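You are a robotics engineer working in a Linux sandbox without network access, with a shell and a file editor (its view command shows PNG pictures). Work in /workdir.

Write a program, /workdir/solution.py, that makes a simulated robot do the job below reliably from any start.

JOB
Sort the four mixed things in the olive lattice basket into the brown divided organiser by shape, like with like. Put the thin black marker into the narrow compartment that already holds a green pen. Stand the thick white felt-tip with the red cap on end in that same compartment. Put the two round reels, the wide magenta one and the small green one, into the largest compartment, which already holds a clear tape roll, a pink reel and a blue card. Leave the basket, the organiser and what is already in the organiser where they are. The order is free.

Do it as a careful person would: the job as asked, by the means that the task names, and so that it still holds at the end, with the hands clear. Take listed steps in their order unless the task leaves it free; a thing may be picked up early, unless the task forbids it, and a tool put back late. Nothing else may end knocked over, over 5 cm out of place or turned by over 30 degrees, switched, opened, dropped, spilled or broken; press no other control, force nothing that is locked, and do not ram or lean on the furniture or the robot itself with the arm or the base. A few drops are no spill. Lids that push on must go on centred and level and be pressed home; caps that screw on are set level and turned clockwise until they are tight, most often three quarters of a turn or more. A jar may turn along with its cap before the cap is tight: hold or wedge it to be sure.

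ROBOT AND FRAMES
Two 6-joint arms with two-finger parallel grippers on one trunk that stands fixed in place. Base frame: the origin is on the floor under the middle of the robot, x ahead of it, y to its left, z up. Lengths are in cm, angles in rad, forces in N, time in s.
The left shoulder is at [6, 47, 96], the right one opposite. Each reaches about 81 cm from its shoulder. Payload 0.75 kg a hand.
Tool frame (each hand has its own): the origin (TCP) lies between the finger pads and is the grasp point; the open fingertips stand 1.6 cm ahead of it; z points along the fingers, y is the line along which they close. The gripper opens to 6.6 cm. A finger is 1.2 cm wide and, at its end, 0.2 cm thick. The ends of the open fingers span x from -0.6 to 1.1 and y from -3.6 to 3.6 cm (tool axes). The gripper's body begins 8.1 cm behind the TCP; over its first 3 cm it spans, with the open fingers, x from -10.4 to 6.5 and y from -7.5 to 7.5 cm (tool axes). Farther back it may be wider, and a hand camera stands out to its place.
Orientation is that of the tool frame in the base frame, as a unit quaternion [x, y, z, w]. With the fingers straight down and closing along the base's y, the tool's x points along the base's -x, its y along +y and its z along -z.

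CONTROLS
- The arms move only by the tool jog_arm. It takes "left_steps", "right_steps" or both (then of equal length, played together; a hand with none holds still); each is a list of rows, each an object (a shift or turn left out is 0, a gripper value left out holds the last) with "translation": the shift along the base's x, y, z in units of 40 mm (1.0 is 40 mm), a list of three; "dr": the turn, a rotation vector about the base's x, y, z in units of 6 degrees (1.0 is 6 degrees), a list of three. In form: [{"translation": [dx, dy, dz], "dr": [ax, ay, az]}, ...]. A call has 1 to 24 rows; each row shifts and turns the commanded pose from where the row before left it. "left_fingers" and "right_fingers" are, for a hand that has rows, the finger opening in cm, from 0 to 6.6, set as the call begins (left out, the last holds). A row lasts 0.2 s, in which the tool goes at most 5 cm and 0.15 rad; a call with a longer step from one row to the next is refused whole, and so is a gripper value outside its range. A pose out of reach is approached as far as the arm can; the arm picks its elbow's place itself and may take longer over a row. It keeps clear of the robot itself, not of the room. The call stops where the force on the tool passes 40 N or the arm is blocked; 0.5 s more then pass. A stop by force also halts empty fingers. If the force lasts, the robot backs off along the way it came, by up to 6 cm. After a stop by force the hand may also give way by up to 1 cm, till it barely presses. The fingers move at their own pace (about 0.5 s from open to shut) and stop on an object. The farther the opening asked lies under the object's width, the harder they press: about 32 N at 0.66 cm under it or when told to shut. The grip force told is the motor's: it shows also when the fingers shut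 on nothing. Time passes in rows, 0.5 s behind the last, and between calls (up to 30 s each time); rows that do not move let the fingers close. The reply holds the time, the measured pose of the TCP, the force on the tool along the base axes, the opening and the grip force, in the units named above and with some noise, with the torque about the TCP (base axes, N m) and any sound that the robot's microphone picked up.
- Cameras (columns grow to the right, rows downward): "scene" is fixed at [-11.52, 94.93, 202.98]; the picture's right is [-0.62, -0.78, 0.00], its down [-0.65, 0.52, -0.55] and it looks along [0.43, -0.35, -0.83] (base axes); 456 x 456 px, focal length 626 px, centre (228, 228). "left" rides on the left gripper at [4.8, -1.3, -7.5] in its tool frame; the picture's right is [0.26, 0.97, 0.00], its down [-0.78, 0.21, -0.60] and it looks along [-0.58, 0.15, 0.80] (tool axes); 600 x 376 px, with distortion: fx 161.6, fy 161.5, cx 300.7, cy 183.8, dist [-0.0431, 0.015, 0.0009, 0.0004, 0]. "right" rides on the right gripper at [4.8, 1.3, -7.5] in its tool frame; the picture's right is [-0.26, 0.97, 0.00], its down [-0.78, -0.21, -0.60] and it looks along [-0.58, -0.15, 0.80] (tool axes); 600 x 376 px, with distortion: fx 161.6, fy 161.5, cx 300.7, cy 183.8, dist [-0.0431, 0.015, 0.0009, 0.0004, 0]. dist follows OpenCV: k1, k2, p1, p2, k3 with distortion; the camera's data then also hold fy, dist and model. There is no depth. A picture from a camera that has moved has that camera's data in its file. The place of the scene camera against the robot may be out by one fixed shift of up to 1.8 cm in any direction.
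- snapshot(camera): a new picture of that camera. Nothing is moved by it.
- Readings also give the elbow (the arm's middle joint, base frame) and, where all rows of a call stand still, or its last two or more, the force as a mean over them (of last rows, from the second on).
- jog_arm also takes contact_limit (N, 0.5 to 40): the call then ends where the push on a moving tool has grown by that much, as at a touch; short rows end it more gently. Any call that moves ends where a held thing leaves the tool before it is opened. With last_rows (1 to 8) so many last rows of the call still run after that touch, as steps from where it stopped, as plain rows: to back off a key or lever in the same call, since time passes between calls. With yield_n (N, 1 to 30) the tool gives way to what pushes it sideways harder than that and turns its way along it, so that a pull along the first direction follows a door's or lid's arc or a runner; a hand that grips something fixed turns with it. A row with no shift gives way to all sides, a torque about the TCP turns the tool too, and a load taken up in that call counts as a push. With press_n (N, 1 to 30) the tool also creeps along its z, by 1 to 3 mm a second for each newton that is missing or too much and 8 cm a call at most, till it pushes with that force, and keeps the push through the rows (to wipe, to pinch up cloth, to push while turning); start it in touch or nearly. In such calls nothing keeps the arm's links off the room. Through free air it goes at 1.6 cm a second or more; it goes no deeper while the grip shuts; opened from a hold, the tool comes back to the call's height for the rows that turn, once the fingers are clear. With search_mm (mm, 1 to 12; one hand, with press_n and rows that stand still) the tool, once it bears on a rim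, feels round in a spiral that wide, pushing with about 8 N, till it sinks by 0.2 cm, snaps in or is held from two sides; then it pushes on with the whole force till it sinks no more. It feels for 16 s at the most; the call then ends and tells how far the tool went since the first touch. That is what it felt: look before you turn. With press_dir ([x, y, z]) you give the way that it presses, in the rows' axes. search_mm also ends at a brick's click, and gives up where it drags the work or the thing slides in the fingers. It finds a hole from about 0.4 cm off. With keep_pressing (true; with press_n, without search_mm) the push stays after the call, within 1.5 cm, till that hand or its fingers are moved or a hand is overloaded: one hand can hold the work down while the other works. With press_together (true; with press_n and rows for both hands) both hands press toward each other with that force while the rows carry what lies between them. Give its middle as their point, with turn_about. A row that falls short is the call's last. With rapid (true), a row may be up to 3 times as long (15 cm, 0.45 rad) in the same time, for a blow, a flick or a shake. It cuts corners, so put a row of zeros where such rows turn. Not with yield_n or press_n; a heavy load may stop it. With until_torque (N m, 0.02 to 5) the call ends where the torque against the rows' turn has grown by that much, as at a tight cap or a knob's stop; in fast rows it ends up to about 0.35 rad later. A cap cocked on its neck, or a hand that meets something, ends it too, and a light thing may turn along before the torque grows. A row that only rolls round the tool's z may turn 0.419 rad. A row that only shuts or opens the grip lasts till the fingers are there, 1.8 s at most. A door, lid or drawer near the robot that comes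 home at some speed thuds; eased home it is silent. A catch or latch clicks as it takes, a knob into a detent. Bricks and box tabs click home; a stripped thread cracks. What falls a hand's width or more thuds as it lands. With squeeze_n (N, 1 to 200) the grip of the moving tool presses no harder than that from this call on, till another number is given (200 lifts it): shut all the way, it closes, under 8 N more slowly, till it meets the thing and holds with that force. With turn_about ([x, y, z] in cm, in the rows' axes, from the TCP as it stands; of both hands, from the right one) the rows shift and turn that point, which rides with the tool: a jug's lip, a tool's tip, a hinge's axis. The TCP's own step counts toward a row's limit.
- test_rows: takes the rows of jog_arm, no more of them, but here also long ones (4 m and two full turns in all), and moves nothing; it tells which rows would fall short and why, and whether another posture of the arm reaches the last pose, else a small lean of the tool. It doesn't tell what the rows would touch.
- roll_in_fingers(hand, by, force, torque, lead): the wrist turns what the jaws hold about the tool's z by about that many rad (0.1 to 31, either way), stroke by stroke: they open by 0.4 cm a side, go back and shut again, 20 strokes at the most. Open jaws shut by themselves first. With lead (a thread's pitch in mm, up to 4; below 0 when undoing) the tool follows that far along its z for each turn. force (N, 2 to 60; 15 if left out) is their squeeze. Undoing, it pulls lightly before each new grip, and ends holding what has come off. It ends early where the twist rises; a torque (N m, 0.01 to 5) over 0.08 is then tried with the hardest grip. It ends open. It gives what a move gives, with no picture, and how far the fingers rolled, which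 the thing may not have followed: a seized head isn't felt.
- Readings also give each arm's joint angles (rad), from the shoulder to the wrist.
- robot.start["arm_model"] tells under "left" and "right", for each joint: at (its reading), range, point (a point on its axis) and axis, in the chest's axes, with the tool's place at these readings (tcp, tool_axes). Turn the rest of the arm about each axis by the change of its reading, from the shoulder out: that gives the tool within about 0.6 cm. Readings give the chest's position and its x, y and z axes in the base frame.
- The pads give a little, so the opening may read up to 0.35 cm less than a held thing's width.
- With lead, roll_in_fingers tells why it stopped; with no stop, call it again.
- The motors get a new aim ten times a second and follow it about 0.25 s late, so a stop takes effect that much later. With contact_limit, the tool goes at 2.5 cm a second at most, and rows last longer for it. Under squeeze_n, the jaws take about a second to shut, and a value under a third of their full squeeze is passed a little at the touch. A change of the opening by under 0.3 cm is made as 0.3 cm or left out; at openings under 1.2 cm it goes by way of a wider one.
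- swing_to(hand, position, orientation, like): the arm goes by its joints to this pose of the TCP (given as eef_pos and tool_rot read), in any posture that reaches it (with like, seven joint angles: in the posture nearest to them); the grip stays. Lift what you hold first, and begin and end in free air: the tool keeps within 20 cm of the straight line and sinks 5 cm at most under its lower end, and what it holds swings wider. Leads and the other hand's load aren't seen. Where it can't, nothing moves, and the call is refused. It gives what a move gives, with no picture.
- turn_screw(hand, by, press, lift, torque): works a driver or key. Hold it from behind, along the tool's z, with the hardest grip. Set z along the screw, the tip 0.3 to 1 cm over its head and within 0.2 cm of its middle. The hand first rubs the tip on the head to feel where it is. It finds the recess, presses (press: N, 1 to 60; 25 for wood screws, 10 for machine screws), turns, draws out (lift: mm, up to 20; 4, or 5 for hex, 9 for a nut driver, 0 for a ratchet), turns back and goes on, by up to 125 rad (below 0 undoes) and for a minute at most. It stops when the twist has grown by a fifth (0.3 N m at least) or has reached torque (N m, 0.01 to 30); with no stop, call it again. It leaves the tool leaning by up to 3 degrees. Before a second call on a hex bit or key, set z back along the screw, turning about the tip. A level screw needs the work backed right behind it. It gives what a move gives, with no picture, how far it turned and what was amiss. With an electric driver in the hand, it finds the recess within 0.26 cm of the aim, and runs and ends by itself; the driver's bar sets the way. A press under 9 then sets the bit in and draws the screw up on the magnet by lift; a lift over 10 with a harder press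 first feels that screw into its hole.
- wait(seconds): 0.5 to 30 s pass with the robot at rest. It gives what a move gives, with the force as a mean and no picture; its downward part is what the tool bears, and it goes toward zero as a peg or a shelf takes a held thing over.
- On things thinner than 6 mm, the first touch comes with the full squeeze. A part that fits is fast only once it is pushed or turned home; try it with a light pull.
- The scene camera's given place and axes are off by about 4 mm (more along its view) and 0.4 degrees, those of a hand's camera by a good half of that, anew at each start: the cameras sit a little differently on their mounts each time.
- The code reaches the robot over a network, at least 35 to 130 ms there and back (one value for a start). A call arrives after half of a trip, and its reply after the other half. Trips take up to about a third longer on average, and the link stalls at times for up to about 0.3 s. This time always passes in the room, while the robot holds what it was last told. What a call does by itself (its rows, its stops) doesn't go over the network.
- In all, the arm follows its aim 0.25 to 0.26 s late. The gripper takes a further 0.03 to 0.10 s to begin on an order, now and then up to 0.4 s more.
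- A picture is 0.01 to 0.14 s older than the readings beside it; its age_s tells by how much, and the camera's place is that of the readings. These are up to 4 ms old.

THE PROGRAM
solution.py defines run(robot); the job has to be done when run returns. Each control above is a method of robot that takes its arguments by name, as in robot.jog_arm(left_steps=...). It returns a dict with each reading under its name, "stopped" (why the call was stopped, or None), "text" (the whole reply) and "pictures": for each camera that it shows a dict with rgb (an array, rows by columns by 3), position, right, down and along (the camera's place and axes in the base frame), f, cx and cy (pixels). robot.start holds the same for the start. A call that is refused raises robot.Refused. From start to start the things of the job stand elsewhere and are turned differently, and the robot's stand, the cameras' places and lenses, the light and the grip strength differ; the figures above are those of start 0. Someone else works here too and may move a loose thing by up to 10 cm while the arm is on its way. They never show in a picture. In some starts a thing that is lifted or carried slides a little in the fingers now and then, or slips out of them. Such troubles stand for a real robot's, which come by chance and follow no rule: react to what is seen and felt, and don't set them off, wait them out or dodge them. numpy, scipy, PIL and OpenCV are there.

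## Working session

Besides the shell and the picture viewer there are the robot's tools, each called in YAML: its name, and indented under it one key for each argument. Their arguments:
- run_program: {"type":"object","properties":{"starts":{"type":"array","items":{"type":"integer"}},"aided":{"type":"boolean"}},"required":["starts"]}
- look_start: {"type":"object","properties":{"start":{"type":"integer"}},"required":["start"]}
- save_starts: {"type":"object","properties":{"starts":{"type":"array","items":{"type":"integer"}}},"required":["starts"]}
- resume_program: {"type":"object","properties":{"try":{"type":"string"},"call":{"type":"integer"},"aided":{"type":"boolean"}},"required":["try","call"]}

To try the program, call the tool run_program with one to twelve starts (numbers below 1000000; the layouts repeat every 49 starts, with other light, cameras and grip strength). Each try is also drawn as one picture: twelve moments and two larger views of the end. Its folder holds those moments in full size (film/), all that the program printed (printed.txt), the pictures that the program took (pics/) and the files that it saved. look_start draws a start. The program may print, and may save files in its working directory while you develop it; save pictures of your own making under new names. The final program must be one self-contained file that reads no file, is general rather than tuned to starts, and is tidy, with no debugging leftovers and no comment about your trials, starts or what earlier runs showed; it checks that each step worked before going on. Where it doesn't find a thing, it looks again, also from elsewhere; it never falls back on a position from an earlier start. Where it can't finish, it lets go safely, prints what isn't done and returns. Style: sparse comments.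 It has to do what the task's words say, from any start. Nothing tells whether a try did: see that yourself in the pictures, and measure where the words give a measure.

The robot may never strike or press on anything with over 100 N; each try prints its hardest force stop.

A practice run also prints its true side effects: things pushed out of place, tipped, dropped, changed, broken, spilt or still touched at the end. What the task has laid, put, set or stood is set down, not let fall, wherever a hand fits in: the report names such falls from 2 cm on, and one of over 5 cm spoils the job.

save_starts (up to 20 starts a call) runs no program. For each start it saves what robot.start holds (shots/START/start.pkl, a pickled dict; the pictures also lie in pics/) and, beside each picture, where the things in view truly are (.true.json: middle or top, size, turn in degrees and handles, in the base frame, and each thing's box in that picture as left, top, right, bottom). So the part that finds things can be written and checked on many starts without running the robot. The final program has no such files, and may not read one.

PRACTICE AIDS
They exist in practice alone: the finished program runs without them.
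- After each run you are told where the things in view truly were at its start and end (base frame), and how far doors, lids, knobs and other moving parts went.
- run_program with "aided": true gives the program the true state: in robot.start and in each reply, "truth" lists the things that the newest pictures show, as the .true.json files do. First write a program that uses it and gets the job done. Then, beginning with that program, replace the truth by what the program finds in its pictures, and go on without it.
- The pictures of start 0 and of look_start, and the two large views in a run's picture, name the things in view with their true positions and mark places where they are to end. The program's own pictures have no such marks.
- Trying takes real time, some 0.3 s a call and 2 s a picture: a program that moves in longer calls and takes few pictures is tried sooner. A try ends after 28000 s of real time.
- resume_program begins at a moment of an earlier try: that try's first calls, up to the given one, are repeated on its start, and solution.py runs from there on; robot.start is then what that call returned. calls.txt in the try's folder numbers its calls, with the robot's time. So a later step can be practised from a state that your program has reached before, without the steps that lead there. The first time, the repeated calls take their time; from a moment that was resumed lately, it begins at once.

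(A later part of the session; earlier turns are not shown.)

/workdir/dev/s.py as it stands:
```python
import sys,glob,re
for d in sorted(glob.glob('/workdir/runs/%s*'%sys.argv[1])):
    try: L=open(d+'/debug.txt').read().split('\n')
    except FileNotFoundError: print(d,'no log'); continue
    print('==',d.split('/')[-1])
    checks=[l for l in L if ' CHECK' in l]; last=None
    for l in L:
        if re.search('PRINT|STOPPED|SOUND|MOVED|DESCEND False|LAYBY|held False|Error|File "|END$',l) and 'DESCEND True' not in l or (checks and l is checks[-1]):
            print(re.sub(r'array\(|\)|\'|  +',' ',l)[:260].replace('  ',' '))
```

```bash
cd /workdir; python dev/s.py 012 | grep -v PRINT | cut -c1-200; awk '/CHECK/{n++} n==1' runs/012_start10/debug.txt | head -50 | cut -c1-210
```

```text
== 012_start10
 290 c150 MOVED olive lattice basket [0.4 0.2 0. ]
 376 c197 MOVED olive lattice basket [0.6 0.6 0. ]
 435 c236 CHECK [( magenta , ( [-1.72, -0.67, 0.8 ] , yaw , 59.0, tilt , 0 , ( red , ( [-11.31, -3.16, 6.7 ] , yaw , -113.0, tilt , 100 , ( black , ( [-10.16, -0.37, 3.6 ] , yaw , -52.0, tilt , 58 ]
 549 c288 END
== 012_start2
 21 c10 LAYBY 4.9 [33.1 2.68 78.45] 12.3s
 54 c20 LAYBY 3.9 [33.06 4.74 78.43] 2.1s
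 176 c98 CHECK [( magenta , ( [-1.47, -0.7 , 0.8 ] , yaw , 167.0, tilt , 0 ]
 249 c144 STOPPED stopped in row 5 (left hand : the force on the tool passed its limit at 40 N (the readings are from after the stop ; the commanded pose is now the measured one
 252 c145 LAYBY 5.1 [42.95 10.77 78.83] 1.9s
 339 c199 DESCEND False
 348 c203 DESCEND False
 350 c205 STOPPED stopped in row 4 (left hand : the force on the tool passed its limit at 40 N (the readings are from after the stop ; the commanded pose is now the measured one
 350 c205 LAYBY 5.7 [43.03 10.93 79.18] 1.7s
 435 c248 LAYBY 24.8 [41.9 15.76 78.35] 2.8s
 440 c250 LAYBY 24.7 [41.9 15.76 78.35] 2.9s
 445 c252 LAYBY 25.2 [41.9 15.76 78.35] 2.9s
 450 c254 LAYBY 25.2 [41.9 15.76 78.35] 3.0s
 455 c256 LAYBY 1.4 [34.76 3.81 77.9 ] 12.0s
 491 c271 MOVED olive lattice basket [ 0.8 -0.1 0. ]
 491 c271 LAYBY 1.3 [34.6 3.87 77.96] 9.7s
 578 c317 DESCEND False
 593 c322 DESCEND False
 609 c327 DESCEND False
 612 c330 DESCEND False
 612 c331 LAYBY 2.7 [37.24 3.69 79.28] 1.6s
 664 c356 MOVED narrow tape roll [ 0. -0.3 0. ]
 673 c359 MOVED green pen [ 0. -0.4 0. ]
 673 c359 MOVED pink ribbon [ 0. -0.3 0. ]
 673 c359 MOVED blue card sheet [-0.3 0.4 0. ]
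 673 c359 DESCEND False
 690 c364 DESCEND False
 706 c369 DESCEND False
 706 c370 LAYBY 2.2 [31.73 4.31 76.86] 4.5s
 733 c380 LAYBY 0.9 [35.92 3. 78.09] 3.0s
 767 c396 MOVED narrow tape roll [-0.8 1.1 0. ]
 774 c399 MOVED organiser big compartment [-0.8 0.6 0. ]
 855 c447 LAYBY 50.0 None 6.5s
 864 c449 LAYBY 50.0 None 6.5s
 872 c451 LAYBY 50.0 None 6.5s
 883 c453 LAYBY 0.9 [35.92 3. 78.09] 3.0s
 965 c507 END
== 012_start23
 25 c9 LAYBY 8.4 [63.08 38.82 78.45] 1.0s
 260 c141 MOVED olive lattice basket [0.6 0.4 0. ]
 311 c173 MOVED pink ribbon [-0.2 0.1 0. ]
 338 c188 MOVED olive lattice basket [0.1 0.2 0. ]
 357 c199 DESCEND False
 369 c209 DESCEND False
 372 c212 DESCEND False
 375 c215 DESCEND False
 375 c216 LAYBY 2.0 [56.23 52.02 78.29] 0.3s
 404 c230 MOVED olive lattice basket [1. 0. 0.]
 433 c246 DESCEND False
 436 c249 DESCEND False
 440 c252 DESCEND False
 444 c255 DESCEND False
 444 c256 LAYBY 2.5 [59.43 54.1 78.92] 1.0s
 474 c268 MOVED olive lattice basket [-0.3 -0.5 0. ]
 504 c286 MOVED olive lattice basket [-0.4 0.6 0. ]
 540 c309 DESCEND False
 575 c338 DESCEND False
 578 c341 DESCEND False
 603 c360 DESCEND False
 603 c361 LAYBY 2.1 [58.41 52.04 78.5 ] 0.6s
 639 c377 MOVED olive lattice basket [-0.1 -0.3 0. ]
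 663 c390 MOVED olive lattice basket [-0.3 -0.6 0. ]
 684 c400 DESCEND False
 711 c422 DESCEND False
 730 c437 DESCEND False
 733 c440 DESCEND False
 733 c441 LAYBY 2.0 [58.41 55.03 78.11] 0.5s
 946 c568 CHECK [( magenta , ( [-1.21, -0.58, 0.8 ] , yaw , -88.0, tilt , 0 , ( green , ( [0.21, 2.38, 2.5 ] , yaw , -89.0, tilt , 22 , ( red , ( [-11.41, -3.4 , 6.7 ] , yaw , -107.0, tilt , 89 , ( bl
 957 c570 END
== 012_start7
 249 c116 MOVED olive lattice basket [0.5 0.9 0. ]
 286 c132 MOVED olive lattice basket [0.3 0. 0. ]
 330 c151 MOVED olive lattice basket [0.5 0.1 0. ]
 488 c245 MOVED olive lattice basket [ 0.8 -0.8 0. ]
 548 c290 DESCEND False
 592 c325 MOVED organiser big compartment [-0.4 -0.3 0. ]
 592 c325 MOVED green pen [-0.8 0.3 -0.2]
 592 c325 MOVED pink ribbon [-0.4 -0.2 0. ]
 592 c325 MOVED blue card sheet [-0.1 0.7 0. ]
 592 c325 MOVED narrow tape roll [-0.2 -0.2 0. ]
 592 c325 CHECK [( red , ( [-11.45, -3.23, 6.7 ] , yaw , -113.0, tilt , 82 , ( black , ( [-10.03, -0.67, 3.2 ] , yaw , -82.0, tilt , 47 ]
 650 c351 MOVED olive lattice basket [0.2 0. 0. ]
 698 c371 MOVED olive lattice basket [0.3 0. 0. ]
 742 c389 END
  120 c70 CHECK [('magenta', (array([-1.72, -0.67,  0.8 ]), 'yaw', 59.0, 'tilt', 0))]
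  120 c70 STATE sort_one
  126 c71 TRAVEL left [31.27 76.04 95.  ] z [ 0.  0. -1.] q [ 0.86  0.13  1.76 -0.02  1.27  0.04] left [-0.05  0.05 -0.54]
  126 c72 VIEW 13 left [31.28 75.96 95.56]
  126 c72    track basket True [0.99] [35.81 77.72 76.01]  off [-0.27 -0.3   0.23  0.91 -1.63 -2.63] 0.1s
  126 c72    track green reel True [1.0] [31.27 76.04 77.29] err [ 0.47  0.04 -0.01] tilt 0.0/0 off [-0.28 -0.28  0.13  0.92 -1.6  -2.56] 0.1s
  126 c72    track white felt-tip True [0.96] [37.34 79.23 77.2 ] err [ 0.54 -0.07  0.  ] tilt 0.0/0 off [-0.33 -0.26  0.18  0.98 -1.64 -2.44] 0.1s
  126 c72    track black marker True [0.98] [40.07 81.9  76.83] err [ 0.47 -0.1   0.03] tilt 0.0/0 off [-0.31 -0.28  0.19  0.98 -1.65 -2.53] 0.1s
  126 c72 GRIP green reel 0.6 left [31.25 75.71 78.59] z [-0.  0. -1.] 4.6 2.7s
  136 c74 TRAVEL left [31.25 75.71 85.59] z [-0.  0. -1.] q [ 0.86  0.27  1.92 -0.02  0.97  2.47] left [-0.13 -0.13 -0.36]
  138 c75    fingers 4.60 -> 4.59
  138 c75    reach z 85.6 left [ 0.01 -0.12 -0.26] rot 0.5 n 0 lag [ 0  3  5  2 -4 -2]
  138 c76 VIEW 14 left [31.33 75.89 85.86]
  138 c76    track green reel False [0.04, 0.04] [31.25 76.03 77.29] err [-2.25  4.43 -0.01] tilt 0.0/0 off [-0.31 -0.28  0.19  0.98 -1.65 -2.53] 0.2s
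  138 c76    track basket True [0.97] [35.81 77.73 76.01]  off [-0.3  -0.05  0.24  0.98 -1.51 -2.66] 0.1s
  138 c76    track white felt-tip True [0.97] [37.31 79.24 77.2 ] err [ 0.51 -0.06 -0.  ] tilt 0.0/0 off [-0.38  0.    0.08  1.1  -1.4  -2.28] 0.1s
  140 c77    reach z 81.6 left [ 0.03 -0.08  0.13] rot 0.1 n 1 lag [ 4  7  0  2 -3  3]
  140 c78 VIEW 15 left [31.32 75.83 81.5 ]
  140 c78    track green reel False [0.03, 0.03] [31.25 76.01 77.3 ] err [-2.25  4.41 -0.  ] tilt 0.0/0 off [-0.38  0.    0.08  1.1  -1.4  -2.28] 0.2s
  142 c79    reach z 80.0 left [ 0.    0.   -0.14] rot 0.1 n 1 lag [ 2  4 -1  2  1  3]
  144 c80    reach z 78.6 left [-0.01 -0.01  0.03] rot 0.1 n 1 lag [ 2  6 -4  2  3  3]
  145 c81    fingers 0.00 -> 0.00
  148 c82    fingers 4.60 -> 4.56
  148 c82 take TROUBLE the fingers missed the green reel
  148 c82 PRINT Note: the fingers missed the green reel.
  150 c83    reach z 84.4 left [-0.01  0.23  0.25] rot 0.2 n 1 lag [  0  35  17   5 -12  -6]
  150 c83 STATE sort_one
  157 c85 TRAVEL left [31.25 76.01 95.  ] z [ 0.  0. -1.] q [ 0.86  0.14  1.76 -0.02  1.27  0.04] left [-0.05  0.22 -0.05]
  160 c86    fingers 6.60 -> 6.55
  160 c87 VIEW 16 left [31.24 75.78 95.05]
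  160 c87    track basket True [0.99] [35.82 77.72 76.01]  off [-0.39 -0.15 -0.04  1.13 -1.49 -2.4 ] 0.1s
  160 c87    track green reel False [0.05, 0.05] [31.25 76.02 77.3 ] err [-2.25  4.42 -0.  ] tilt 0.0/0 off [-0.39 -0.15 -0.04  1.13 -1.49 -2.4 ] 0.2s
  160 c87    track white felt-tip True [0.97] [37.31 79.24 77.2 ] err [ 0.51 -0.06 -0.  ] tilt 0.0/0 off [-0.39 -0.14 -0.03  1.15 -1.51 -2.45] 0.1s
  160 c87    track black marker True [0.99] [40.05 81.88 76.83] err [ 0.45 -0.12  0.03] tilt 0.0/0 off [-0.39 -0.17 -0.01  1.16 -1.53 -2.55] 0.1s
  160 c87 GRIP green reel 0.6 left [31.24 75.7  78.6 ] z [-0.  0. -1.] 4.6 2.6s
  170 c89 TRAVEL left [31.24 75.7  85.6 ] z [-0.  0. -1.] q [ 0.86  0.27  1.94 -0.03  0.96  2.46] left [ 0.11  0.22 -0.15]
  172 c90    fingers 4.60 -> 4.56
  172 c90    reach z 85.6 left [0.17 0.3  0.08] rot 0.5 n 0 lag [-1 -1 11  0 -5 -2]
  172 c91 VIEW 17 left [31.15 75.47 85.53]
  172 c91    track green reel False [0.04, 0.04] [31.24 76.02 77.3 ] err [-2.26  4.42 -0.  ] tilt 0.0/0 off [-0.39 -0.17 -0.01  1.16 -1.53 -2.55] 0.2s
  172 c91    track basket True [0.96] [35.82 77.73 76.01]  off [-0.36  0.01  0.01  1.2  -1.38 -2.58] 0.1s
  172 c91    track white felt-tip True [0.97] [37.32 79.25 77.19] err [ 0.52 -0.05 -0.01] tilt 0.0/0 off [-0.37 -0.06 -0.02  1.21 -1.27 -2.38] 0.1s
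  174 c92    reach z 81.6 left [-0.04 -0.13 -0.01] rot 0.4 n 1 lag [ 5 -1  1 -7  2  6]
  174 c93 VIEW 18 left [31.39 75.9  81.63]
  174 c93    track green reel False [0.03, 0.03] [31.25 76.02 77.3 ] err [-2.25  4.42 -0.  ] tilt 0.0/0 off [-0.37 -0.06 -0.02  1.21 -1.27 -2.38] 0.2s
  176 c94    reach z 80.0 left [-0.05 -0.01  0.01] rot 0.5 n 1 lag [ 3  0 -1 -2  4 10]
  179 c96    reach z 78.6 left [ 0.02 -0.06  0.02] rot 0.2 n 2 lag [-1  1 16  1 -7 -7]
  180 c97    fingers 0.00 -> 0.00
  183 c98    fingers 4.60 -> 4.54
  183 c98 take TROUBLE the fingers missed the green reel
```

```bash
cd /workdir && ls && wc -l src/*.py dev/*.py
```

```text
dev
pics
runs
shots
solution.py
src
start0
   133 src/a_base.py
   132 src/b_shapes.py
   176 src/c_view.py
   247 src/d_items.py
    42 src/e_kin.py
    48 src/f_belief.py
   121 src/g_search.py
   168 src/h_arm.py
   178 src/i_room.py
   204 src/j_plan.py
   300 src/k_job.py
    62 dev/ba_org.py
     5 dev/build.py
    23 dev/common.py
   152 dev/debug.py
     5 dev/ed.py
     7 dev/exp.py
    33 dev/kin.py
    16 dev/lib.py
    10 dev/m.py
     9 dev/s.py
    42 dev/t_plan.py
    42 dev/t_scene.py
    44 dev/t_things.py
    28 dev/tab.py
  2227 total
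```

```bash
cd /workdir && cat src/a_base.py src/b_shapes.py src/c_view.py src/d_items.py
```

```text
import copy
import functools
import itertools
import operator
from collections import namedtuple

import cv2
import numpy as np
from scipy.spatial.transform import Rotation

UP = np.array([0.0, 0.0, 1.0])
TABLE = 76.0
first = operator.itemgetter(0)


# ---------------------------------------------------------------- geometry

def unit(v):
    v = np.asarray(v, float)
    return v / np.maximum(np.linalg.norm(v, axis=-1, keepdims=True), 1e-9)


def rot(v):
    return cv2.Rodrigues(np.asarray(v, float))[0]


def rotvec(r):
    return Rotation.from_matrix(r).as_rotvec()


def pose(p=(0, 0, 0), r=None):
    t = np.eye(4)
    t[:3, 3] = p
    if r is not None:
        t[:3, :3] = r
    return t


def flat_pose(x, y, yaw, z=TABLE):
    return pose((x, y, z), rot(yaw * UP))


def inv(t):
    return pose(-t[:3, :3].T @ t[:3, 3], t[:3, :3].T)


def apply(t, pts):
    return np.asarray(pts, float) @ t[:3, :3].T + t[:3, 3]


def shifted(t, d):
    return pose(t[:3, 3] + d, t[:3, :3])


def nudged(t, d):
    """t shifted by d[:3] and turned about its own origin by d[3:], in the outer axes."""
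    return pose(t[:3, 3] + d[:3], rot(d[3:]) @ t[:3, :3])


def gap(a, b):
    """The d with nudged(a, d) == b."""
    return np.r_[b[:3, 3] - a[:3, 3], rotvec(b[:3, :3] @ a[:3, :3].T)]


def axes(x, z):
    z = unit(z)
    x = unit(x - z * np.dot(x, z))
    return np.c_[x, np.cross(z, x), z]


def heading(a):
    return np.array([np.cos(a), np.sin(a), 0.0])


def line(a, b, step):
    a, b = np.asarray(a, float), np.asarray(b, float)
    n = max(1, int(round(np.linalg.norm(b - a) / step)))
    return a + (np.arange(n)[:, None] + 0.5) / n * (b - a)


def ring(radius, z, n=48):
    a = np.arange(n) * 2 * np.pi / n
    return np.c_[radius * np.cos(a), radius * np.sin(a), np.full(n, z)]


def at_height(poly, z):
    return np.c_[poly, np.full(len(poly), z)]


def on_level(grid, z):
    return np.dstack([grid, np.full(grid.shape[:2], z)])


def corners(lo, hi):
    return np.array(list(itertools.product(*zip(lo, hi))), float)


def sides(poly):
    return zip(poly, np.roll(poly, -1, axis=0))


def both(a, b):
    """Signed distance to the common part of two shapes that meet at a right angle."""
    return np.hypot(np.maximum(a, 0), np.maximum(b, 0)) + np.minimum(np.maximum(a, b), 0)


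def span(x, lo, hi):
    return np.maximum(lo - x, x - hi)


def polygon_gap(p, poly):
    """Signed distance to a convex anticlockwise polygon."""
    d = [(p[..., :2] - a) @ unit([b[1] - a[1], a[0] - b[0]]) for a, b in sides(np.asarray(poly, float))]
    return np.max(d, axis=0)


def box_gap(p, lo, hi):
    d = span(p, np.array(lo), np.array(hi))
    return both(both(d[..., 0], d[..., 1]), d[..., 2])


def rod_gap(p, a, b, radius):
    a, b = np.asarray(a, float), np.asarray(b, float)
    s = np.clip((p - a) @ (b - a) / np.dot(b - a, b - a), 0, 1)
    return np.linalg.norm(p - a - s[..., None] * (b - a), axis=-1) - radius


def drum_gap(p, middle, axis, radius, length):
    h = (p - middle) @ axis
    r = np.linalg.norm(p - middle - h[..., None] * axis, axis=-1)
    return both(r - radius, np.abs(h) - length / 2)


# ---------------------------------------------------------------- the gripper's shape (tool frame)

TIP = np.array([0.32, 0.0, 1.6])
# Sections of a finger: distance behind the tip, x from, x to, inner and outer y beyond half the opening.
FINGER = np.array([[0.0, -0.16, 0.80, 0.00, 0.22],
                   [2.5, -1.02, 1.32, 0.22, 1.27],
                   [4.6, -1.74, 1.80, 0.41, 2.10],
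                   [5.3, -1.98, 2.25, 0.48, 2.35],
                   [5.8, -2.15, 2.55, 0.52, 2.50],
                   [6.3, -2.35, 2.60, 0.56, 2.58],
                   [6.9, -2.45, 2.50, 0.62, 2.60],
                   [7.3, -2.00, 2.20, 0.65, 2.60],
                   [9.2, -2.00, 2.20, 0.70, 2.60]])
# Rail, motor, wrist, camera, camera stalk, bracket and the block on it.
BODY = [((-2.3, -7.6, -10.3), (2.3, 7.6, -7.5)), ((-3.4, -3.0, -14.0), (3.4, 3.0, -8.8)),
        ((-3.0, -3.8, -23.0), (3.0, 3.8, -14.0)), ((4.0, -2.5, -9.4), (6.5, 2.5, -7.1)),
        ((2.3, -1.8, -9.4), (4.0, 1.8, -8.2)), ((-6.0, -2.0, -13.6), (-3.4, 2.0, -11.2)),
        ((-10.5, -2.4, -14.2), (-6.0, 2.4, -10.0))]


def finger_sections(width, side):
    return np.array([[(x, side * (width / 2 + y), TIP[2] - d) for x, y in ((x0, y0), (x1, y0), (x1, y1), (x0, y1))]
                     for d, x0, x1, y0, y1 in FINGER])


@functools.lru_cache(maxsize=64)
def finger_points(width, step=0.45):
    pts = []
    for side in (1, -1):
        sections = finger_sections(width, side)
        for lo, hi in zip(sections, sections[1:]):
            coarse = step * (1 if lo[0, 2] > -3.5 else 2)
            for s in np.linspace(0, 1, int(np.ceil((lo[0, 2] - hi[0, 2]) / coarse)), endpoint=False):
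                loop = lo + s * (hi - lo)
                pts += [loop] + [line(a, b, 2 * coarse) for a, b in sides(loop) if np.linalg.norm(b - a) > 1]
    return np.concatenate(pts)


def body_points(step=1.3):
    pts = []
    for lo, hi in BODY:
        p = np.array(list(itertools.product(*[np.linspace(a, b, 1 + int(np.ceil((b - a) / step)))
                                              for a, b in zip(lo, hi)])))
        pts.append(p[box_gap(p, lo, hi) > -1e-6])
    return np.concatenate(pts)


BODY_POINTS = body_points()


def fingertip_edges(width):
    edges = Edges()
    for side in (1, -1):
        tip, back = finger_sections(width, side)[:2]
        for a, b in ((tip[0], tip[1]), (back[0], tip[0]), (tip[2], back[2])):
            a, b = (b, a) if side > 0 else (a, b)
            edges.add_line(a + 0.08 * (b - a), b + 0.08 * (a - b), DARK, 0.14)
    return edges


def blot(view, points, margin=3):
    """Takes the outline of a convex set of points (camera frame) out of the picture's free part."""
    points = points[points[:, 2] > 0.2]
    if len(points) > 2:
        hull = cv2.convexHull(np.int32(np.round(view.pixels(points))))
        cv2.fillConvexPoly(view.free, hull, 0)
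        cv2.polylines(view.free, [hull], True, 0, 2 * margin)


def blot_fingers(view, width, mount):
    for side in (1, -1):
        sections = finger_sections(width, side)
        for lo, hi in zip(sections, sections[1:]):
            outline = np.concatenate([line(a, b, 0.2) for loop in (lo, hi) for a, b in sides(loop)] + [lo, hi])
            blot(view, apply(inv(mount), outline))
    view.free[-36:] = 0


# ---------------------------------------------------------------- the organiser
# Its frame lies on the table under the middle of the largest compartment, x away from the pen slot.

RIM, FLOOR = 6.6, 0.6
OUTER = np.array([(-13.3, -5.1), (9.05, -5.82), (9.1, 11.52), (-12.16, 13.03)])
SLOT = np.array([(-12.16, -3.8), (-8.44, -3.99), (-8.0, 4.68), (-11.61, 4.84)])
LARGE = np.array([(-7.27, -4.01), (6.97, -4.5), (7.01, 3.87), (-6.88, 4.65)])
STICK_BINS = (np.array([(-10.45, 7.27), (-0.09, 6.71), (0.11, 10.8), (-9.8, 11.37)]),
              np.array([(0.51, 6.63), (7.91, 6.19), (7.91, 10.23), (0.71, 10.64)]))
RIBBON = np.array([(-10.43, 3.72), (-2.37, -4.86), (-1.83, -4.41), (-9.9, 4.22)])
CARD = np.array([(-6.99, 2.65, 0.6), (-1.99, 2.22, 0.6), (-1.72, 4.96, 9.18), (-6.71, 5.11, 9.28)])
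GREEN_PEN = ((-9.17, 2.03, 1.15), (-9.5, -4.27, 7.45), 0.4)
TAPE = (np.array([3.03, -0.18, 4.6]), unit([1, 0, 0]), 4.05, 2.2)
STICKS = (((5.5, 6.2, 5.5), (9.2, 10.2, 8.7)), ((-3.2, 6.6, 5.5), (1.2, 10.6, 7.9)),
          ((-10.4, 7.0, 5.5), (-8.8, 10.4, 7.2)), ((-7.8, 10.4, 5.5), (-4.6, 11.9, 8.3)))


def walls_gap(p):
    hollow = np.min([polygon_gap(p, c) for c in (SLOT, LARGE) + STICK_BINS], axis=0)
    return both(np.maximum(polygon_gap(p, OUTER), -hollow), p[..., 2] - RIM)


def ribbon_gap(p):
    return both(polygon_gap(p, RIBBON), span(p[..., 2], RIM - 0.05, RIM + 0.35))


def contents_gap(p):
    frame = pose(CARD.mean(axis=0), axes(CARD[1] - CARD[0], np.cross(CARD[1] - CARD[0], CARD[3] - CARD[0])))
    card = box_gap(apply(inv(frame), p), (-2.55, -4.55, -0.1), (2.55, 4.55, 0.1))
    return np.min([card, drum_gap(p, *TAPE), rod_gap(p, *GREEN_PEN)] + [box_gap(p, *b) for b in STICKS], axis=0)


def organiser_gap(p):
    return np.min([walls_gap(p), ribbon_gap(p), contents_gap(p)], axis=0)


def add_prism_outline(edges, poly, low, high, eye, colour):
    faces = [np.cross(np.r_[b - a, 0], UP) @ (eye - np.r_[a, 0]) > 0 for a, b in sides(poly)]
    for i, (a, b) in enumerate(sides(poly)):
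        z = low if faces[i] else high
        a, b = a + 0.8 * unit(b - a), b + 0.8 * unit(a - b)
        edges.add_line(np.r_[a, z], np.r_[b, z], colour, 0.5)


def organiser_edges(eye):
    edges = Edges()
    for hollow in (SLOT, LARGE) + STICK_BINS:
        edges.add_loop(at_height(hollow, RIM)[::-1], BRIGHT)
    edges.keep(ribbon_gap(edges.p) > 0.25)
    edges.add_loop(at_height(RIBBON, RIM + 0.03), PINK, 0.3)
    add_prism_outline(edges, OUTER, 0.2, RIM - 0.2, eye, BROWN)
    return edges.keep(unhidden(edges.p, eye, lambda p: contents_gap(p) - 0.2, start=0.0))


# ---------------------------------------------------------------- pictures and edge fitting

# Colour directions (RGB) in which a surface stands out from what lies beside it.
BRIGHT = np.array([0.33, 0.33, 0.33])
DARK = -BRIGHT
BROWN = np.array([1.0, 0.0, -1.0])
OLIVE = np.array([0.1, 0.2, -0.9])
PINK = np.array([0.7, -1.0, 0.7])
MAGENTA = np.array([0.5, -0.6, 0.6])
GREEN = np.array([-0.7, 1.0, 0.0])
RED = np.array([0.9, -0.9, 0.0])
WHITE = np.array([0.0, 0.1, 0.7])


def sample(img, uv, border=0):
    flat = np.asarray(uv, np.float32).reshape(-1, 2)
    padded = np.pad(flat, ((0, -len(flat) % 256), (0, 0))).reshape(-1, 256, 2)
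    out = cv2.remap(img, padded, None, cv2.INTER_LINEAR, borderValue=[border] * 4)
    return out.reshape((-1,) + img.shape[2:])[:len(flat)].reshape(uv.shape[:-1] + img.shape[2:])


class View:
    """A picture with its lens, its place and its colour slopes."""

    def __init__(self, pic):
        self.rgb = np.asarray(pic["rgb"], np.float32)
        self.f = np.array([pic["f"], pic.get("fy", pic["f"])])
        self.centre = np.array([pic["cx"], pic["cy"]])
        self.dist = np.array(pic.get("dist", np.zeros(5)), float)
        self.given_place = pose(pic["position"], axes(np.array(pic["right"]), pic["along"]))
        self.owner = self.joints = None
        self.free = np.ones(self.rgb.shape[:2], np.float32)
        soft = cv2.GaussianBlur(self.rgb, (0, 0), 0.7)
        level = cv2.GaussianBlur(self.rgb, (0, 0), 4) + 25
        self.slope = [cv2.Sobel(soft, cv2.CV_32F, dx, 1 - dx) / (8 * level) for dx in (1, 0)]

    def attach(self, owner):
        """From now on the camera's place follows what is known of its owner."""
        self.owner, self.joints = owner, owner.joints

    @property
    def place(self):
        return self.owner.camera(self.joints) if self.owner else self.given_place

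    def hide(self, hulls, margin=2):
        for hull in hulls:
            blot(self, apply(inv(self.place), hull), margin)

    def without(self, hulls, margin=1):
        view = copy.copy(self)
        view.free = self.free.copy()
        view.hide(hulls, margin)
        return view

    def pixels(self, p):
        """Pixels of points given in the camera's own frame; far outside for those out of sight."""
        z = np.maximum(p[..., 2], 1e-3)
        x, y = p[..., 0] / z, p[..., 1] / z
        k1, k2, p1, p2, k3 = self.dist
        r = np.minimum(x * x + y * y, 7)
        g = 1 + r * (k1 + r * (k2 + r * k3))
        xy = np.stack([x * g + 2 * p1 * x * y + p2 * (r + 2 * x * x),
                       y * g + 2 * p2 * x * y + p1 * (r + 2 * y * y)], -1)
        return np.clip(self.centre + self.f * xy, -5000, 5000)

    def project(self, p):
        return self.pixels(apply(inv(self.place), p))

    def sees(self, p):
        return sample(self.free, self.project(p)) > 0.99


class Edges:
    """Points on a model's edges. Seen from the camera, the coloured side lies left of the tangent."""

    def __init__(self):
        self.p, self.t, self.colour = np.zeros((3, 0, 3))

    def add(self, p, t, colour):
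        self.p = np.r_[self.p, p]
        self.t = np.r_[self.t, np.broadcast_to(unit(t), p.shape)]
        self.colour = np.r_[self.colour, np.broadcast_to(colour, p.shape)]

    def add_facing(self, p, t, inward, eye, colour):
        left = np.sum(np.cross(eye - p, t) * inward, axis=1, keepdims=True)
        self.add(p, np.where(left > 0, 1, -1) * t, colour)

    def add_line(self, a, b, colour, step=0.4):
        self.add(line(a, b, step), np.subtract(b, a), colour)

    def add_loop(self, poly, colour, step=0.4):
        for a, b in sides(poly):
            self.add_line(a, b, colour, step)

    def keep(self, mask):
        self.p, self.t, self.colour = self.p[mask], self.t[mask], self.colour[mask]
        return self


def unhidden(p, eye, gap_of, reach=12.0, start=0.6, depth=0.08):
    """Which points have a line of sight to the eye past the solid with signed distance gap_of."""
    way = eye - p
    s = np.minimum(np.arange(start, reach, 0.3)[None], np.linalg.norm(way, axis=1)[:, None])
    return gap_of(p[:, None] + s[..., None] * unit(way)[:, None]).min(axis=1, initial=9) > -depth


def edge_profiles(view, edges, to_camera, offsets):
    uv = view.pixels(apply(to_camera, edges.p))
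    t = unit(view.pixels(apply(to_camera, edges.p + 0.05 * edges.t)) - uv)
    normal = np.c_[t[:, 1], -t[:, 0]]
    spots = uv[:, None] + offsets[None, :, None] * normal[:, None]
    slope = sum(sample(g, spots) * normal[:, None, i:i + 1] for i, g in enumerate(view.slope))
    strength = np.einsum("nkc,nc->nk", slope, edges.colour) * (sample(view.free, spots) > 0.5)
    return uv, normal, strength


def settle(view, edges, placing, sigma, d, reaches, roughness):
    """Draws the model's edges onto the picture's; placing(d) takes the model to the camera's frame."""
    info = np.diag(sigma ** -2.0)
    rows = np.arange(len(edges.p))
    for reach in reaches:
        step = max(0.5, reach / 8)
        offsets = np.arange(-2 * reach - step, 2 * reach + step + 1e-6, step)
        uv, normal, s = edge_profiles(view, edges, placing(d), offsets)
        mid = s[:, 1:-1]
        worth = np.where((mid >= s[:, :-2]) & (mid > s[:, 2:]), np.minimum(mid, 0.1 + 0.3 * mid), 0)
        k = np.argmax(worth * np.exp(-0.5 * (offsets[1:-1] / reach) ** 2), axis=1) + 1
        a, b, c = s[rows, k - 1], s[rows, k], s[rows, k + 1]
        miss = offsets[k] + step * np.clip(0.5 * (a - c) / np.minimum(a - 2 * b + c, -1e-6), -1, 1)
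        trust = np.clip((worth[rows, k - 1] - 0.015) / 0.06, 0, 1)
        jac = np.stack([np.sum((view.pixels(apply(placing(d + 1e-3 * e), edges.p)) - uv) * normal, 1) / 1e-3
                        for e in np.eye(len(d))], 1)
        scale = max(0.6 * roughness, 0.4 * reach)
        move = np.zeros(len(d))
        for width in (2.5 * scale, 1.5 * scale, scale):
            w = trust / (1 + ((miss - jac @ move) / width) ** 2) ** 2 / (2 * scale) ** 2
            info = jac.T @ (jac * w[:, None]) + np.diag(sigma ** -2.0)
            move = np.linalg.solve(info, jac.T @ (w * miss) - d / sigma ** 2)
        d = d + move
    return d, np.linalg.inv(info)


def edge_match(view, edges, to_camera):
    """The share of the model's edges that the picture bears out."""
    s = edge_profiles(view, edges, to_camera, np.array([-0.7, 0, 0.7]))[2].max(axis=1)
    return float(np.mean(np.clip(s / 0.08, 0, 1)))


def fit(view, edges_from, placing, sigma, tries=1, reach=4.0, roughness=1.0):
    """Best placing(d) within the spread sigma. Returns d, the match (0 to 1) and d's covariance."""
    sigma = np.asarray(sigma, float)

    def visible(d):
        edges = edges_from(inv(placing(d))[:3, 3])
        if len(edges.p):
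            edges.keep(sample(view.free, view.pixels(apply(placing(d), edges.p))) > 0.99)
        return edges

    def merit(edges, d):
        return edge_match(view, edges, placing(d)) - 0.004 * np.sum((d / sigma) ** 2)

    zero = np.zeros(len(sigma))
    edges = visible(zero)
    if len(edges.p) < 8:
        return zero, 0.0, np.diag(sigma ** 2)
    starts = [zero] + list(np.random.default_rng(0).normal(size=(tries - 1, len(sigma))) * sigma * 0.8)
    found = [settle(view, edges, placing, sigma, d, reach * np.array([1.5, 1, 0.7, 0.5, 0.4]), 1)[0] for d in starts]
    results = []
    for d in sorted(found, key=lambda d: -merit(edges, d))[:3]:
        edges = visible(d)
        if len(edges.p) >= 8:
            d, cov = settle(view, edges, placing, sigma, d, roughness * np.array([2, 1.5, 1.5, 1, 1]), roughness)
            results.append((merit(edges, d), d, edge_match(view, edges, placing(d)), cov))
    return max(results, key=lambda r: r[0])[1:] if results else (zero, 0.0, np.diag(sigma ** 2))


# ---------------------------------------------------------------- the items of the job

# A way to take a thing: the tool's pose, the opening before and after, and how much it is to be avoided.
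Grip = namedtuple("Grip", "tool opening width cost")


def pinch(point, x, z, depth):
    """The tool pose that has the point between the fingers, depth behind their tips."""
    return pose(point, axes(x, z)) @ pose(depth * UP - TIP)


class Item:
    """Something with a pose in the room, an outline (edges) and a signed distance (own_gap)."""
    pose = None
    roughness = 1.0

    def nudge(self, d):
        if self.pose is not None:
            self.pose = nudged(self.pose, d)

    def gap(self, p):
        return self.own_gap(apply(inv(self.pose), p))


class Container(Item):
    def covers(self, xy):
        return polygon_gap(apply(inv(self.pose), np.r_[xy[:2], TABLE]), self.outline) < 0

    def placed_hulls(self, solid=False):
        block = [np.r_[at_height(self.outline, 0), at_height(self.outline, self.height)]]
        return [apply(self.pose, hull) for hull in self.hulls() + (block if solid else [])]


class Organiser(Container):
    name = "organiser"
    outline, height, floor = OUTER, RIM, FLOOR
    edges = staticmethod(organiser_edges)
    CORNER, STEP = np.array([-16.0, -9.0, 0.0]), 0.15

    def __init__(self):
        x, y, self.heights = [np.arange(lo, hi, self.STEP) for lo, hi in zip(self.CORNER, (12, 16, 15))]
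        self.ground = np.stack(np.meshgrid(x, y, indexing="ij"), -1)
        self.field = self.tabulate(organiser_gap)

    def tabulate(self, gap_of):
        return np.stack([np.float32(gap_of(on_level(self.ground, z))) for z in self.heights], -1)

    def hulls(self):
        return [np.r_[at_height(OUTER, 0), at_height(OUTER, RIM)], CARD] + [corners(*box) for box in STICKS]

    def own_gap(self, p):
        cell = np.rint((p - self.CORNER) / self.STEP).astype(np.int32)
        inside = np.clip(cell, 0, np.array(self.field.shape) - 1)
        beyond = np.abs(cell - inside).max(axis=-1) * self.STEP
        return self.field[inside[..., 0], inside[..., 1], inside[..., 2]] + beyond


class Basket(Container):
    """Its frame lies on the table under its middle, y toward the wider end."""
    name = "basket"
    height, floor = 4.6, 0.3
    roughness = 3.0
    HALF = np.array([(5.2, -10.8), (6.3, -10.1), (6.8, -8.6), (8.95, 5.8), (8.85, 8.0), (7.9, 9.9), (6.1, 10.9)])
    outline = np.r_[HALF, HALF[::-1] * (-1, 1)]

    def hulls(self):
        """The solid bands at the top and at the foot of the lattice."""
        def level(side, z):
            return at_height(np.array(side) * (0.89 + 0.11 * z / self.height), z)

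        return [np.r_[level(side, low), level(side, high)]
                for side in sides(self.outline) for low, high in ((0.3, 1.0), (3.3, self.height))]

    def own_gap(self, p):
        side = polygon_gap(p, self.outline) + 0.8 * np.clip(1 - p[..., 2] / self.height, 0, 1)
        return both(np.abs(side + 0.15) - 0.2, p[..., 2] - self.height)

    def edges(self, eye):
        edges = Edges()
        for a, b in sides(self.outline):
            out = unit([b[1] - a[1], a[0] - b[0], 0])
            if (out - UP / self.height) @ (eye - np.r_[a, self.height]) < 0:
                edges.add_line(np.r_[a, self.height - 0.3], np.r_[b, self.height - 0.3], OLIVE, 0.5)
            else:
                edges.add_line(np.r_[a, 0.1] - out, np.r_[b, 0.1] - out, OLIVE, 0.5)
        return edges


class Thing(Item):
    """A loose thing, round about its z axis. Its parts are drums: from z, to z, radius, colour."""
    hole = 0.0
    patch_at = 0.0

    def __init__(self):
        self.length = self.parts[-1][1] - self.parts[0][0]
        self.radius = max(part[2] for part in self.parts)
        self.ends = np.array([UP, -UP]) * max(self.length / 2, self.radius)
        self.points = np.concatenate([ring(self.radius, z, int(8 + 8 * self.radius))
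                                      for z in np.linspace(-0.5, 0.5, int(2 + self.length / 0.6)) * self.length])

    def own_gap(self, p):
        r = np.hypot(p[..., 0], p[..., 1])
        return both(span(r, self.hole or -9, self.radius), np.abs(p[..., 2]) - self.length / 2)

    def edges(self, eye):
        edges = Edges()
        away = np.hypot(eye[0], eye[1])
        for low, high, radius, colour in self.parts:
            middle = UP * (low + high) / 2
            for z in (low, high):
                p = ring(radius, z, int(16 + 16 * radius))
                near = np.sum((p * (1, 1, 0)) * (eye - p), axis=1) > 0
                end = abs(z) > self.length / 2 - 0.1
                p = p[near != (end and (eye[2] - z) * (z - middle[2]) > 0)]
                if end or colour is RED:
                    edges.add_facing(p, np.cross(UP, p), (middle - p) * (1 if end else UP), eye, colour)
            if self.hole and abs(eye[2]) > 0.4 * away:
                p = ring(self.hole, np.sign(eye[2]) * self.length / 2, 28)
                edges.add_facing(p, np.cross(UP, p), p * (1, 1, 0), eye, colour)
            if not self.hole and away > 1.2 * radius:
                for turn in np.arccos(radius / away) * np.array([1, -1]):
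                    out = radius * heading(np.arctan2(eye[1], eye[0]) + turn)
                    edges.add_facing(line(out + UP * low, out + UP * high, 0.4), UP, -out, eye, colour)
        return edges


class Reel(Thing):
    compartment, window = LARGE, ((-4.6, -2.2), (0.8, 2.2))
    release = 0.7
    falls, fall_costs = (0, 1.3, 2.0, 3.5, 4.3), (0, 0.3, 2.5, 4, 25)

    def lying(self, xy, floor, along):
        return [pose((*xy, floor + self.length / 2))]

    def slanted(self, xy, floor, along):
        return [pose((*xy, floor + self.length))] + [pose((*xy, floor + self.radius), axes(UP, heading(a)))
                                                     for a in np.arange(6) * np.pi / 6]

    def level(self, hold):
        """The pose in which it lies at the origin with the hand above it."""
        return pose(self.rest * UP, axes(np.array([1.0, 0, 0]), -np.sign(hold[2, 2]) * UP))

    def settled(self, at, support):
        """Likely resting poses in the organiser after a release at that pose, each with its spread."""
        return [(pose((*at[:2, 3], support + self.rest)), 0.6 * FLAT), (shifted(at, -0.7 * UP), 0.6 * ANYHOW)]

    def lead(self, hold):
        return hold[:3, 3]

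    def grips(self):
        middle, axis = self.pose[:3, 3], self.pose[:3, 2] * np.sign(self.pose[2, 2])
        if axis[2] < 0.6:
            up = unit(UP - axis * axis[2])
            for way, lean in itertools.product((1, -1), (-0.5, -0.25, 0, 0.25, 0.5)):
                z = rot(lean * axis) @ -up
                tool = pinch(middle - z * self.radius, way * np.cross(axis, z), z, 1.5)
                yield Grip(tool, self.length + 1.4, self.length, 1 + abs(lean))
            return
        for turn, lean in itertools.product(np.radians(np.arange(0, 360, 15)), (0, -0.25, 0.25, -0.5, 0.5)):
            x, y, _ = axes(heading(turn), -axis).T
            z = rot(lean * y) @ -axis
            for aside, depth, opening, width, cost in self.pinches:
                tool = pinch(middle + axis * self.length / 2 + aside * y, x, z, depth - 0.2 * abs(lean))
                yield Grip(tool, opening, width, cost + 3 * lean ** 2)

    def attitudes(self, hold):
        """Tool orientations over the organiser, each with its cost."""
        tilts = [np.zeros(3)] + [t * heading(a) for t in (0.2, 0.4, 0.6) for a in np.arange(8) * np.pi / 4]
        for tilt, turn in itertools.product(tilts, np.radians(np.arange(0, 360, 15))):
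            r = rot(tilt) @ axes(heading(turn), -UP)
            yield r, 0.5 * tilt @ tilt + 2 * min(1 - (r @ hold[:3, 2])[2] ** 2, 0.4)


class MagentaReel(Reel):
    """Too wide for the compartment with fingers round it, so one finger goes into its hole."""
    name, tint, patch = "magenta reel", "magenta", (6.0, 6.0)
    parts, hole = [(-0.8, 0.8, 3.0, MAGENTA)], 1.1
    pinches = [(1.9, 1.0, 3.05, 2.1, 0), (-1.9, 1.0, 3.05, 2.1, 0)]
    rest, target = 0.8, ((-2.6, -0.9), 2.0)


class GreenReel(Reel):
    name, tint, patch = "green reel", "green", (3.2, 3.2)
    parts, hole = [(-1.0, 1.0, 1.6, GREEN)], 0.55
    pinches = [(0, 1.3, 4.6, 3.2, 0), (0, 1.3, 4.0, 3.2, 0.2)]
    rest, target = 1.0, ((-2.0, -0.3), 1.5)


class Pen(Thing):
    """Taken near one end by a leaning hand, and stood in the slot so that it tips away from the ribbon."""
    compartment, window = SLOT, ((-11.4, -2.2), (-9.6, 3.4))
    release, rest = 1.0, 0.15

    def lying(self, xy, floor, along):
        return [pose((*xy, floor + self.radius), axes(UP, way * along)) @ pose(-self.patch_at * UP)
                for way in ((1, -1) if self.patch_at else (1,))]

    def slanted(self, xy, floor, along):
        return [shifted(at, UP) for at in self.lying(xy, floor, along)]

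    def level(self, hold):
        return pose(self.radius * UP, axes(-UP, (1, 0, 0)) @ axes(hold[2, :3], UP).T)

    def settled(self, at, support):
        slid = pose((-11.0, -0.9, 5.4), axes(np.array([1.0, 0, 0]), np.sign(at[2, 2]) * np.array([0, -0.79, 0.61])))
        return [(at, 0.4 * ANYHOW), (slid, 0.4 * ANYHOW)]

    def top(self, hold):
        """The direction, in the tool frame, toward the end that is held."""
        return hold[:3, 2] * np.sign((TIP - hold[:3, 3]) @ hold[:3, 2])

    def lead(self, hold):
        return hold[:3, 3] - self.top(hold) * self.length / 2

    def grips(self):
        middle, axis = self.pose[:3, 3], self.pose[:3, 2]
        up = unit(UP - axis * axis[2])
        for (along, cost), lean, spare in itertools.product(self.pinches, np.radians([-25, 0, 15, 22, 30, 38, 46]),
                                                            (1.7, 0.9)):
            foot = -np.sign(along) * axis
            depth = (self.radius - self.tip_lift - 0.48 * abs(np.sin(lean))) / np.cos(lean)
            tool = pinch(middle + along * axis, -foot, foot * np.sin(lean) - up * np.cos(lean), depth)
            yield Grip(tool, 2 * self.radius + spare, 2 * self.radius, cost + 3 * (lean - 0.42) ** 2)

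    def attitudes(self, hold):
        for (outward, lean, cost), turn in itertools.product(self.leans, np.radians(np.arange(0, 360, 10))):
            upright = axes(heading(turn), (-outward, -lean, 1))
            yield upright @ axes(np.array([0.0, 1.0, 0.0]), self.top(hold)).T, cost


class FeltTip(Pen):
    name, tint, patch, patch_at = "white felt-tip", "red", (1.8, 4.8), 4.3
    parts = [(-6.72, -5.95, 0.85, RED), (-5.95, 1.8, 0.85, WHITE), (2.0, 6.68, 0.9, RED)]
    pinches, tip_lift = [(1.0, 0), (3.0, 1.0), (5.0, 2.5), (-1.5, 2.0), (-3.5, 2.0)], 0.2
    leans, target = [(0.03, 0.18, 0)], ((-10.9, -1.75), 0.2)
    falls, fall_costs = (0, 0.2, 1.0, 2.5), (0, 0.05, 4, 25)


class Marker(Pen):
    name, tint, patch = "black marker", "black", (1.1, 7.6)
    parts = [(-3.8, 3.8, 0.53, DARK)]
    pinches, tip_lift = [(2.7, 0), (-2.7, 0), (3.05, 0.8), (-3.05, 0.8), (0.5, 4)], 0.05
    leans = [(0.02, 0.2, 0), (0.02, 0.1, 0.3), (0.02, 0.35, 0.2), (0.15, 0.15, 0.3), (-0.15, 0.15, 0.4)]
    target = (-10.9, 0.7), 0.7
    falls, fall_costs = (0, 0.2, 1.1, 1.6), (0, 0.05, 2, 25)
```

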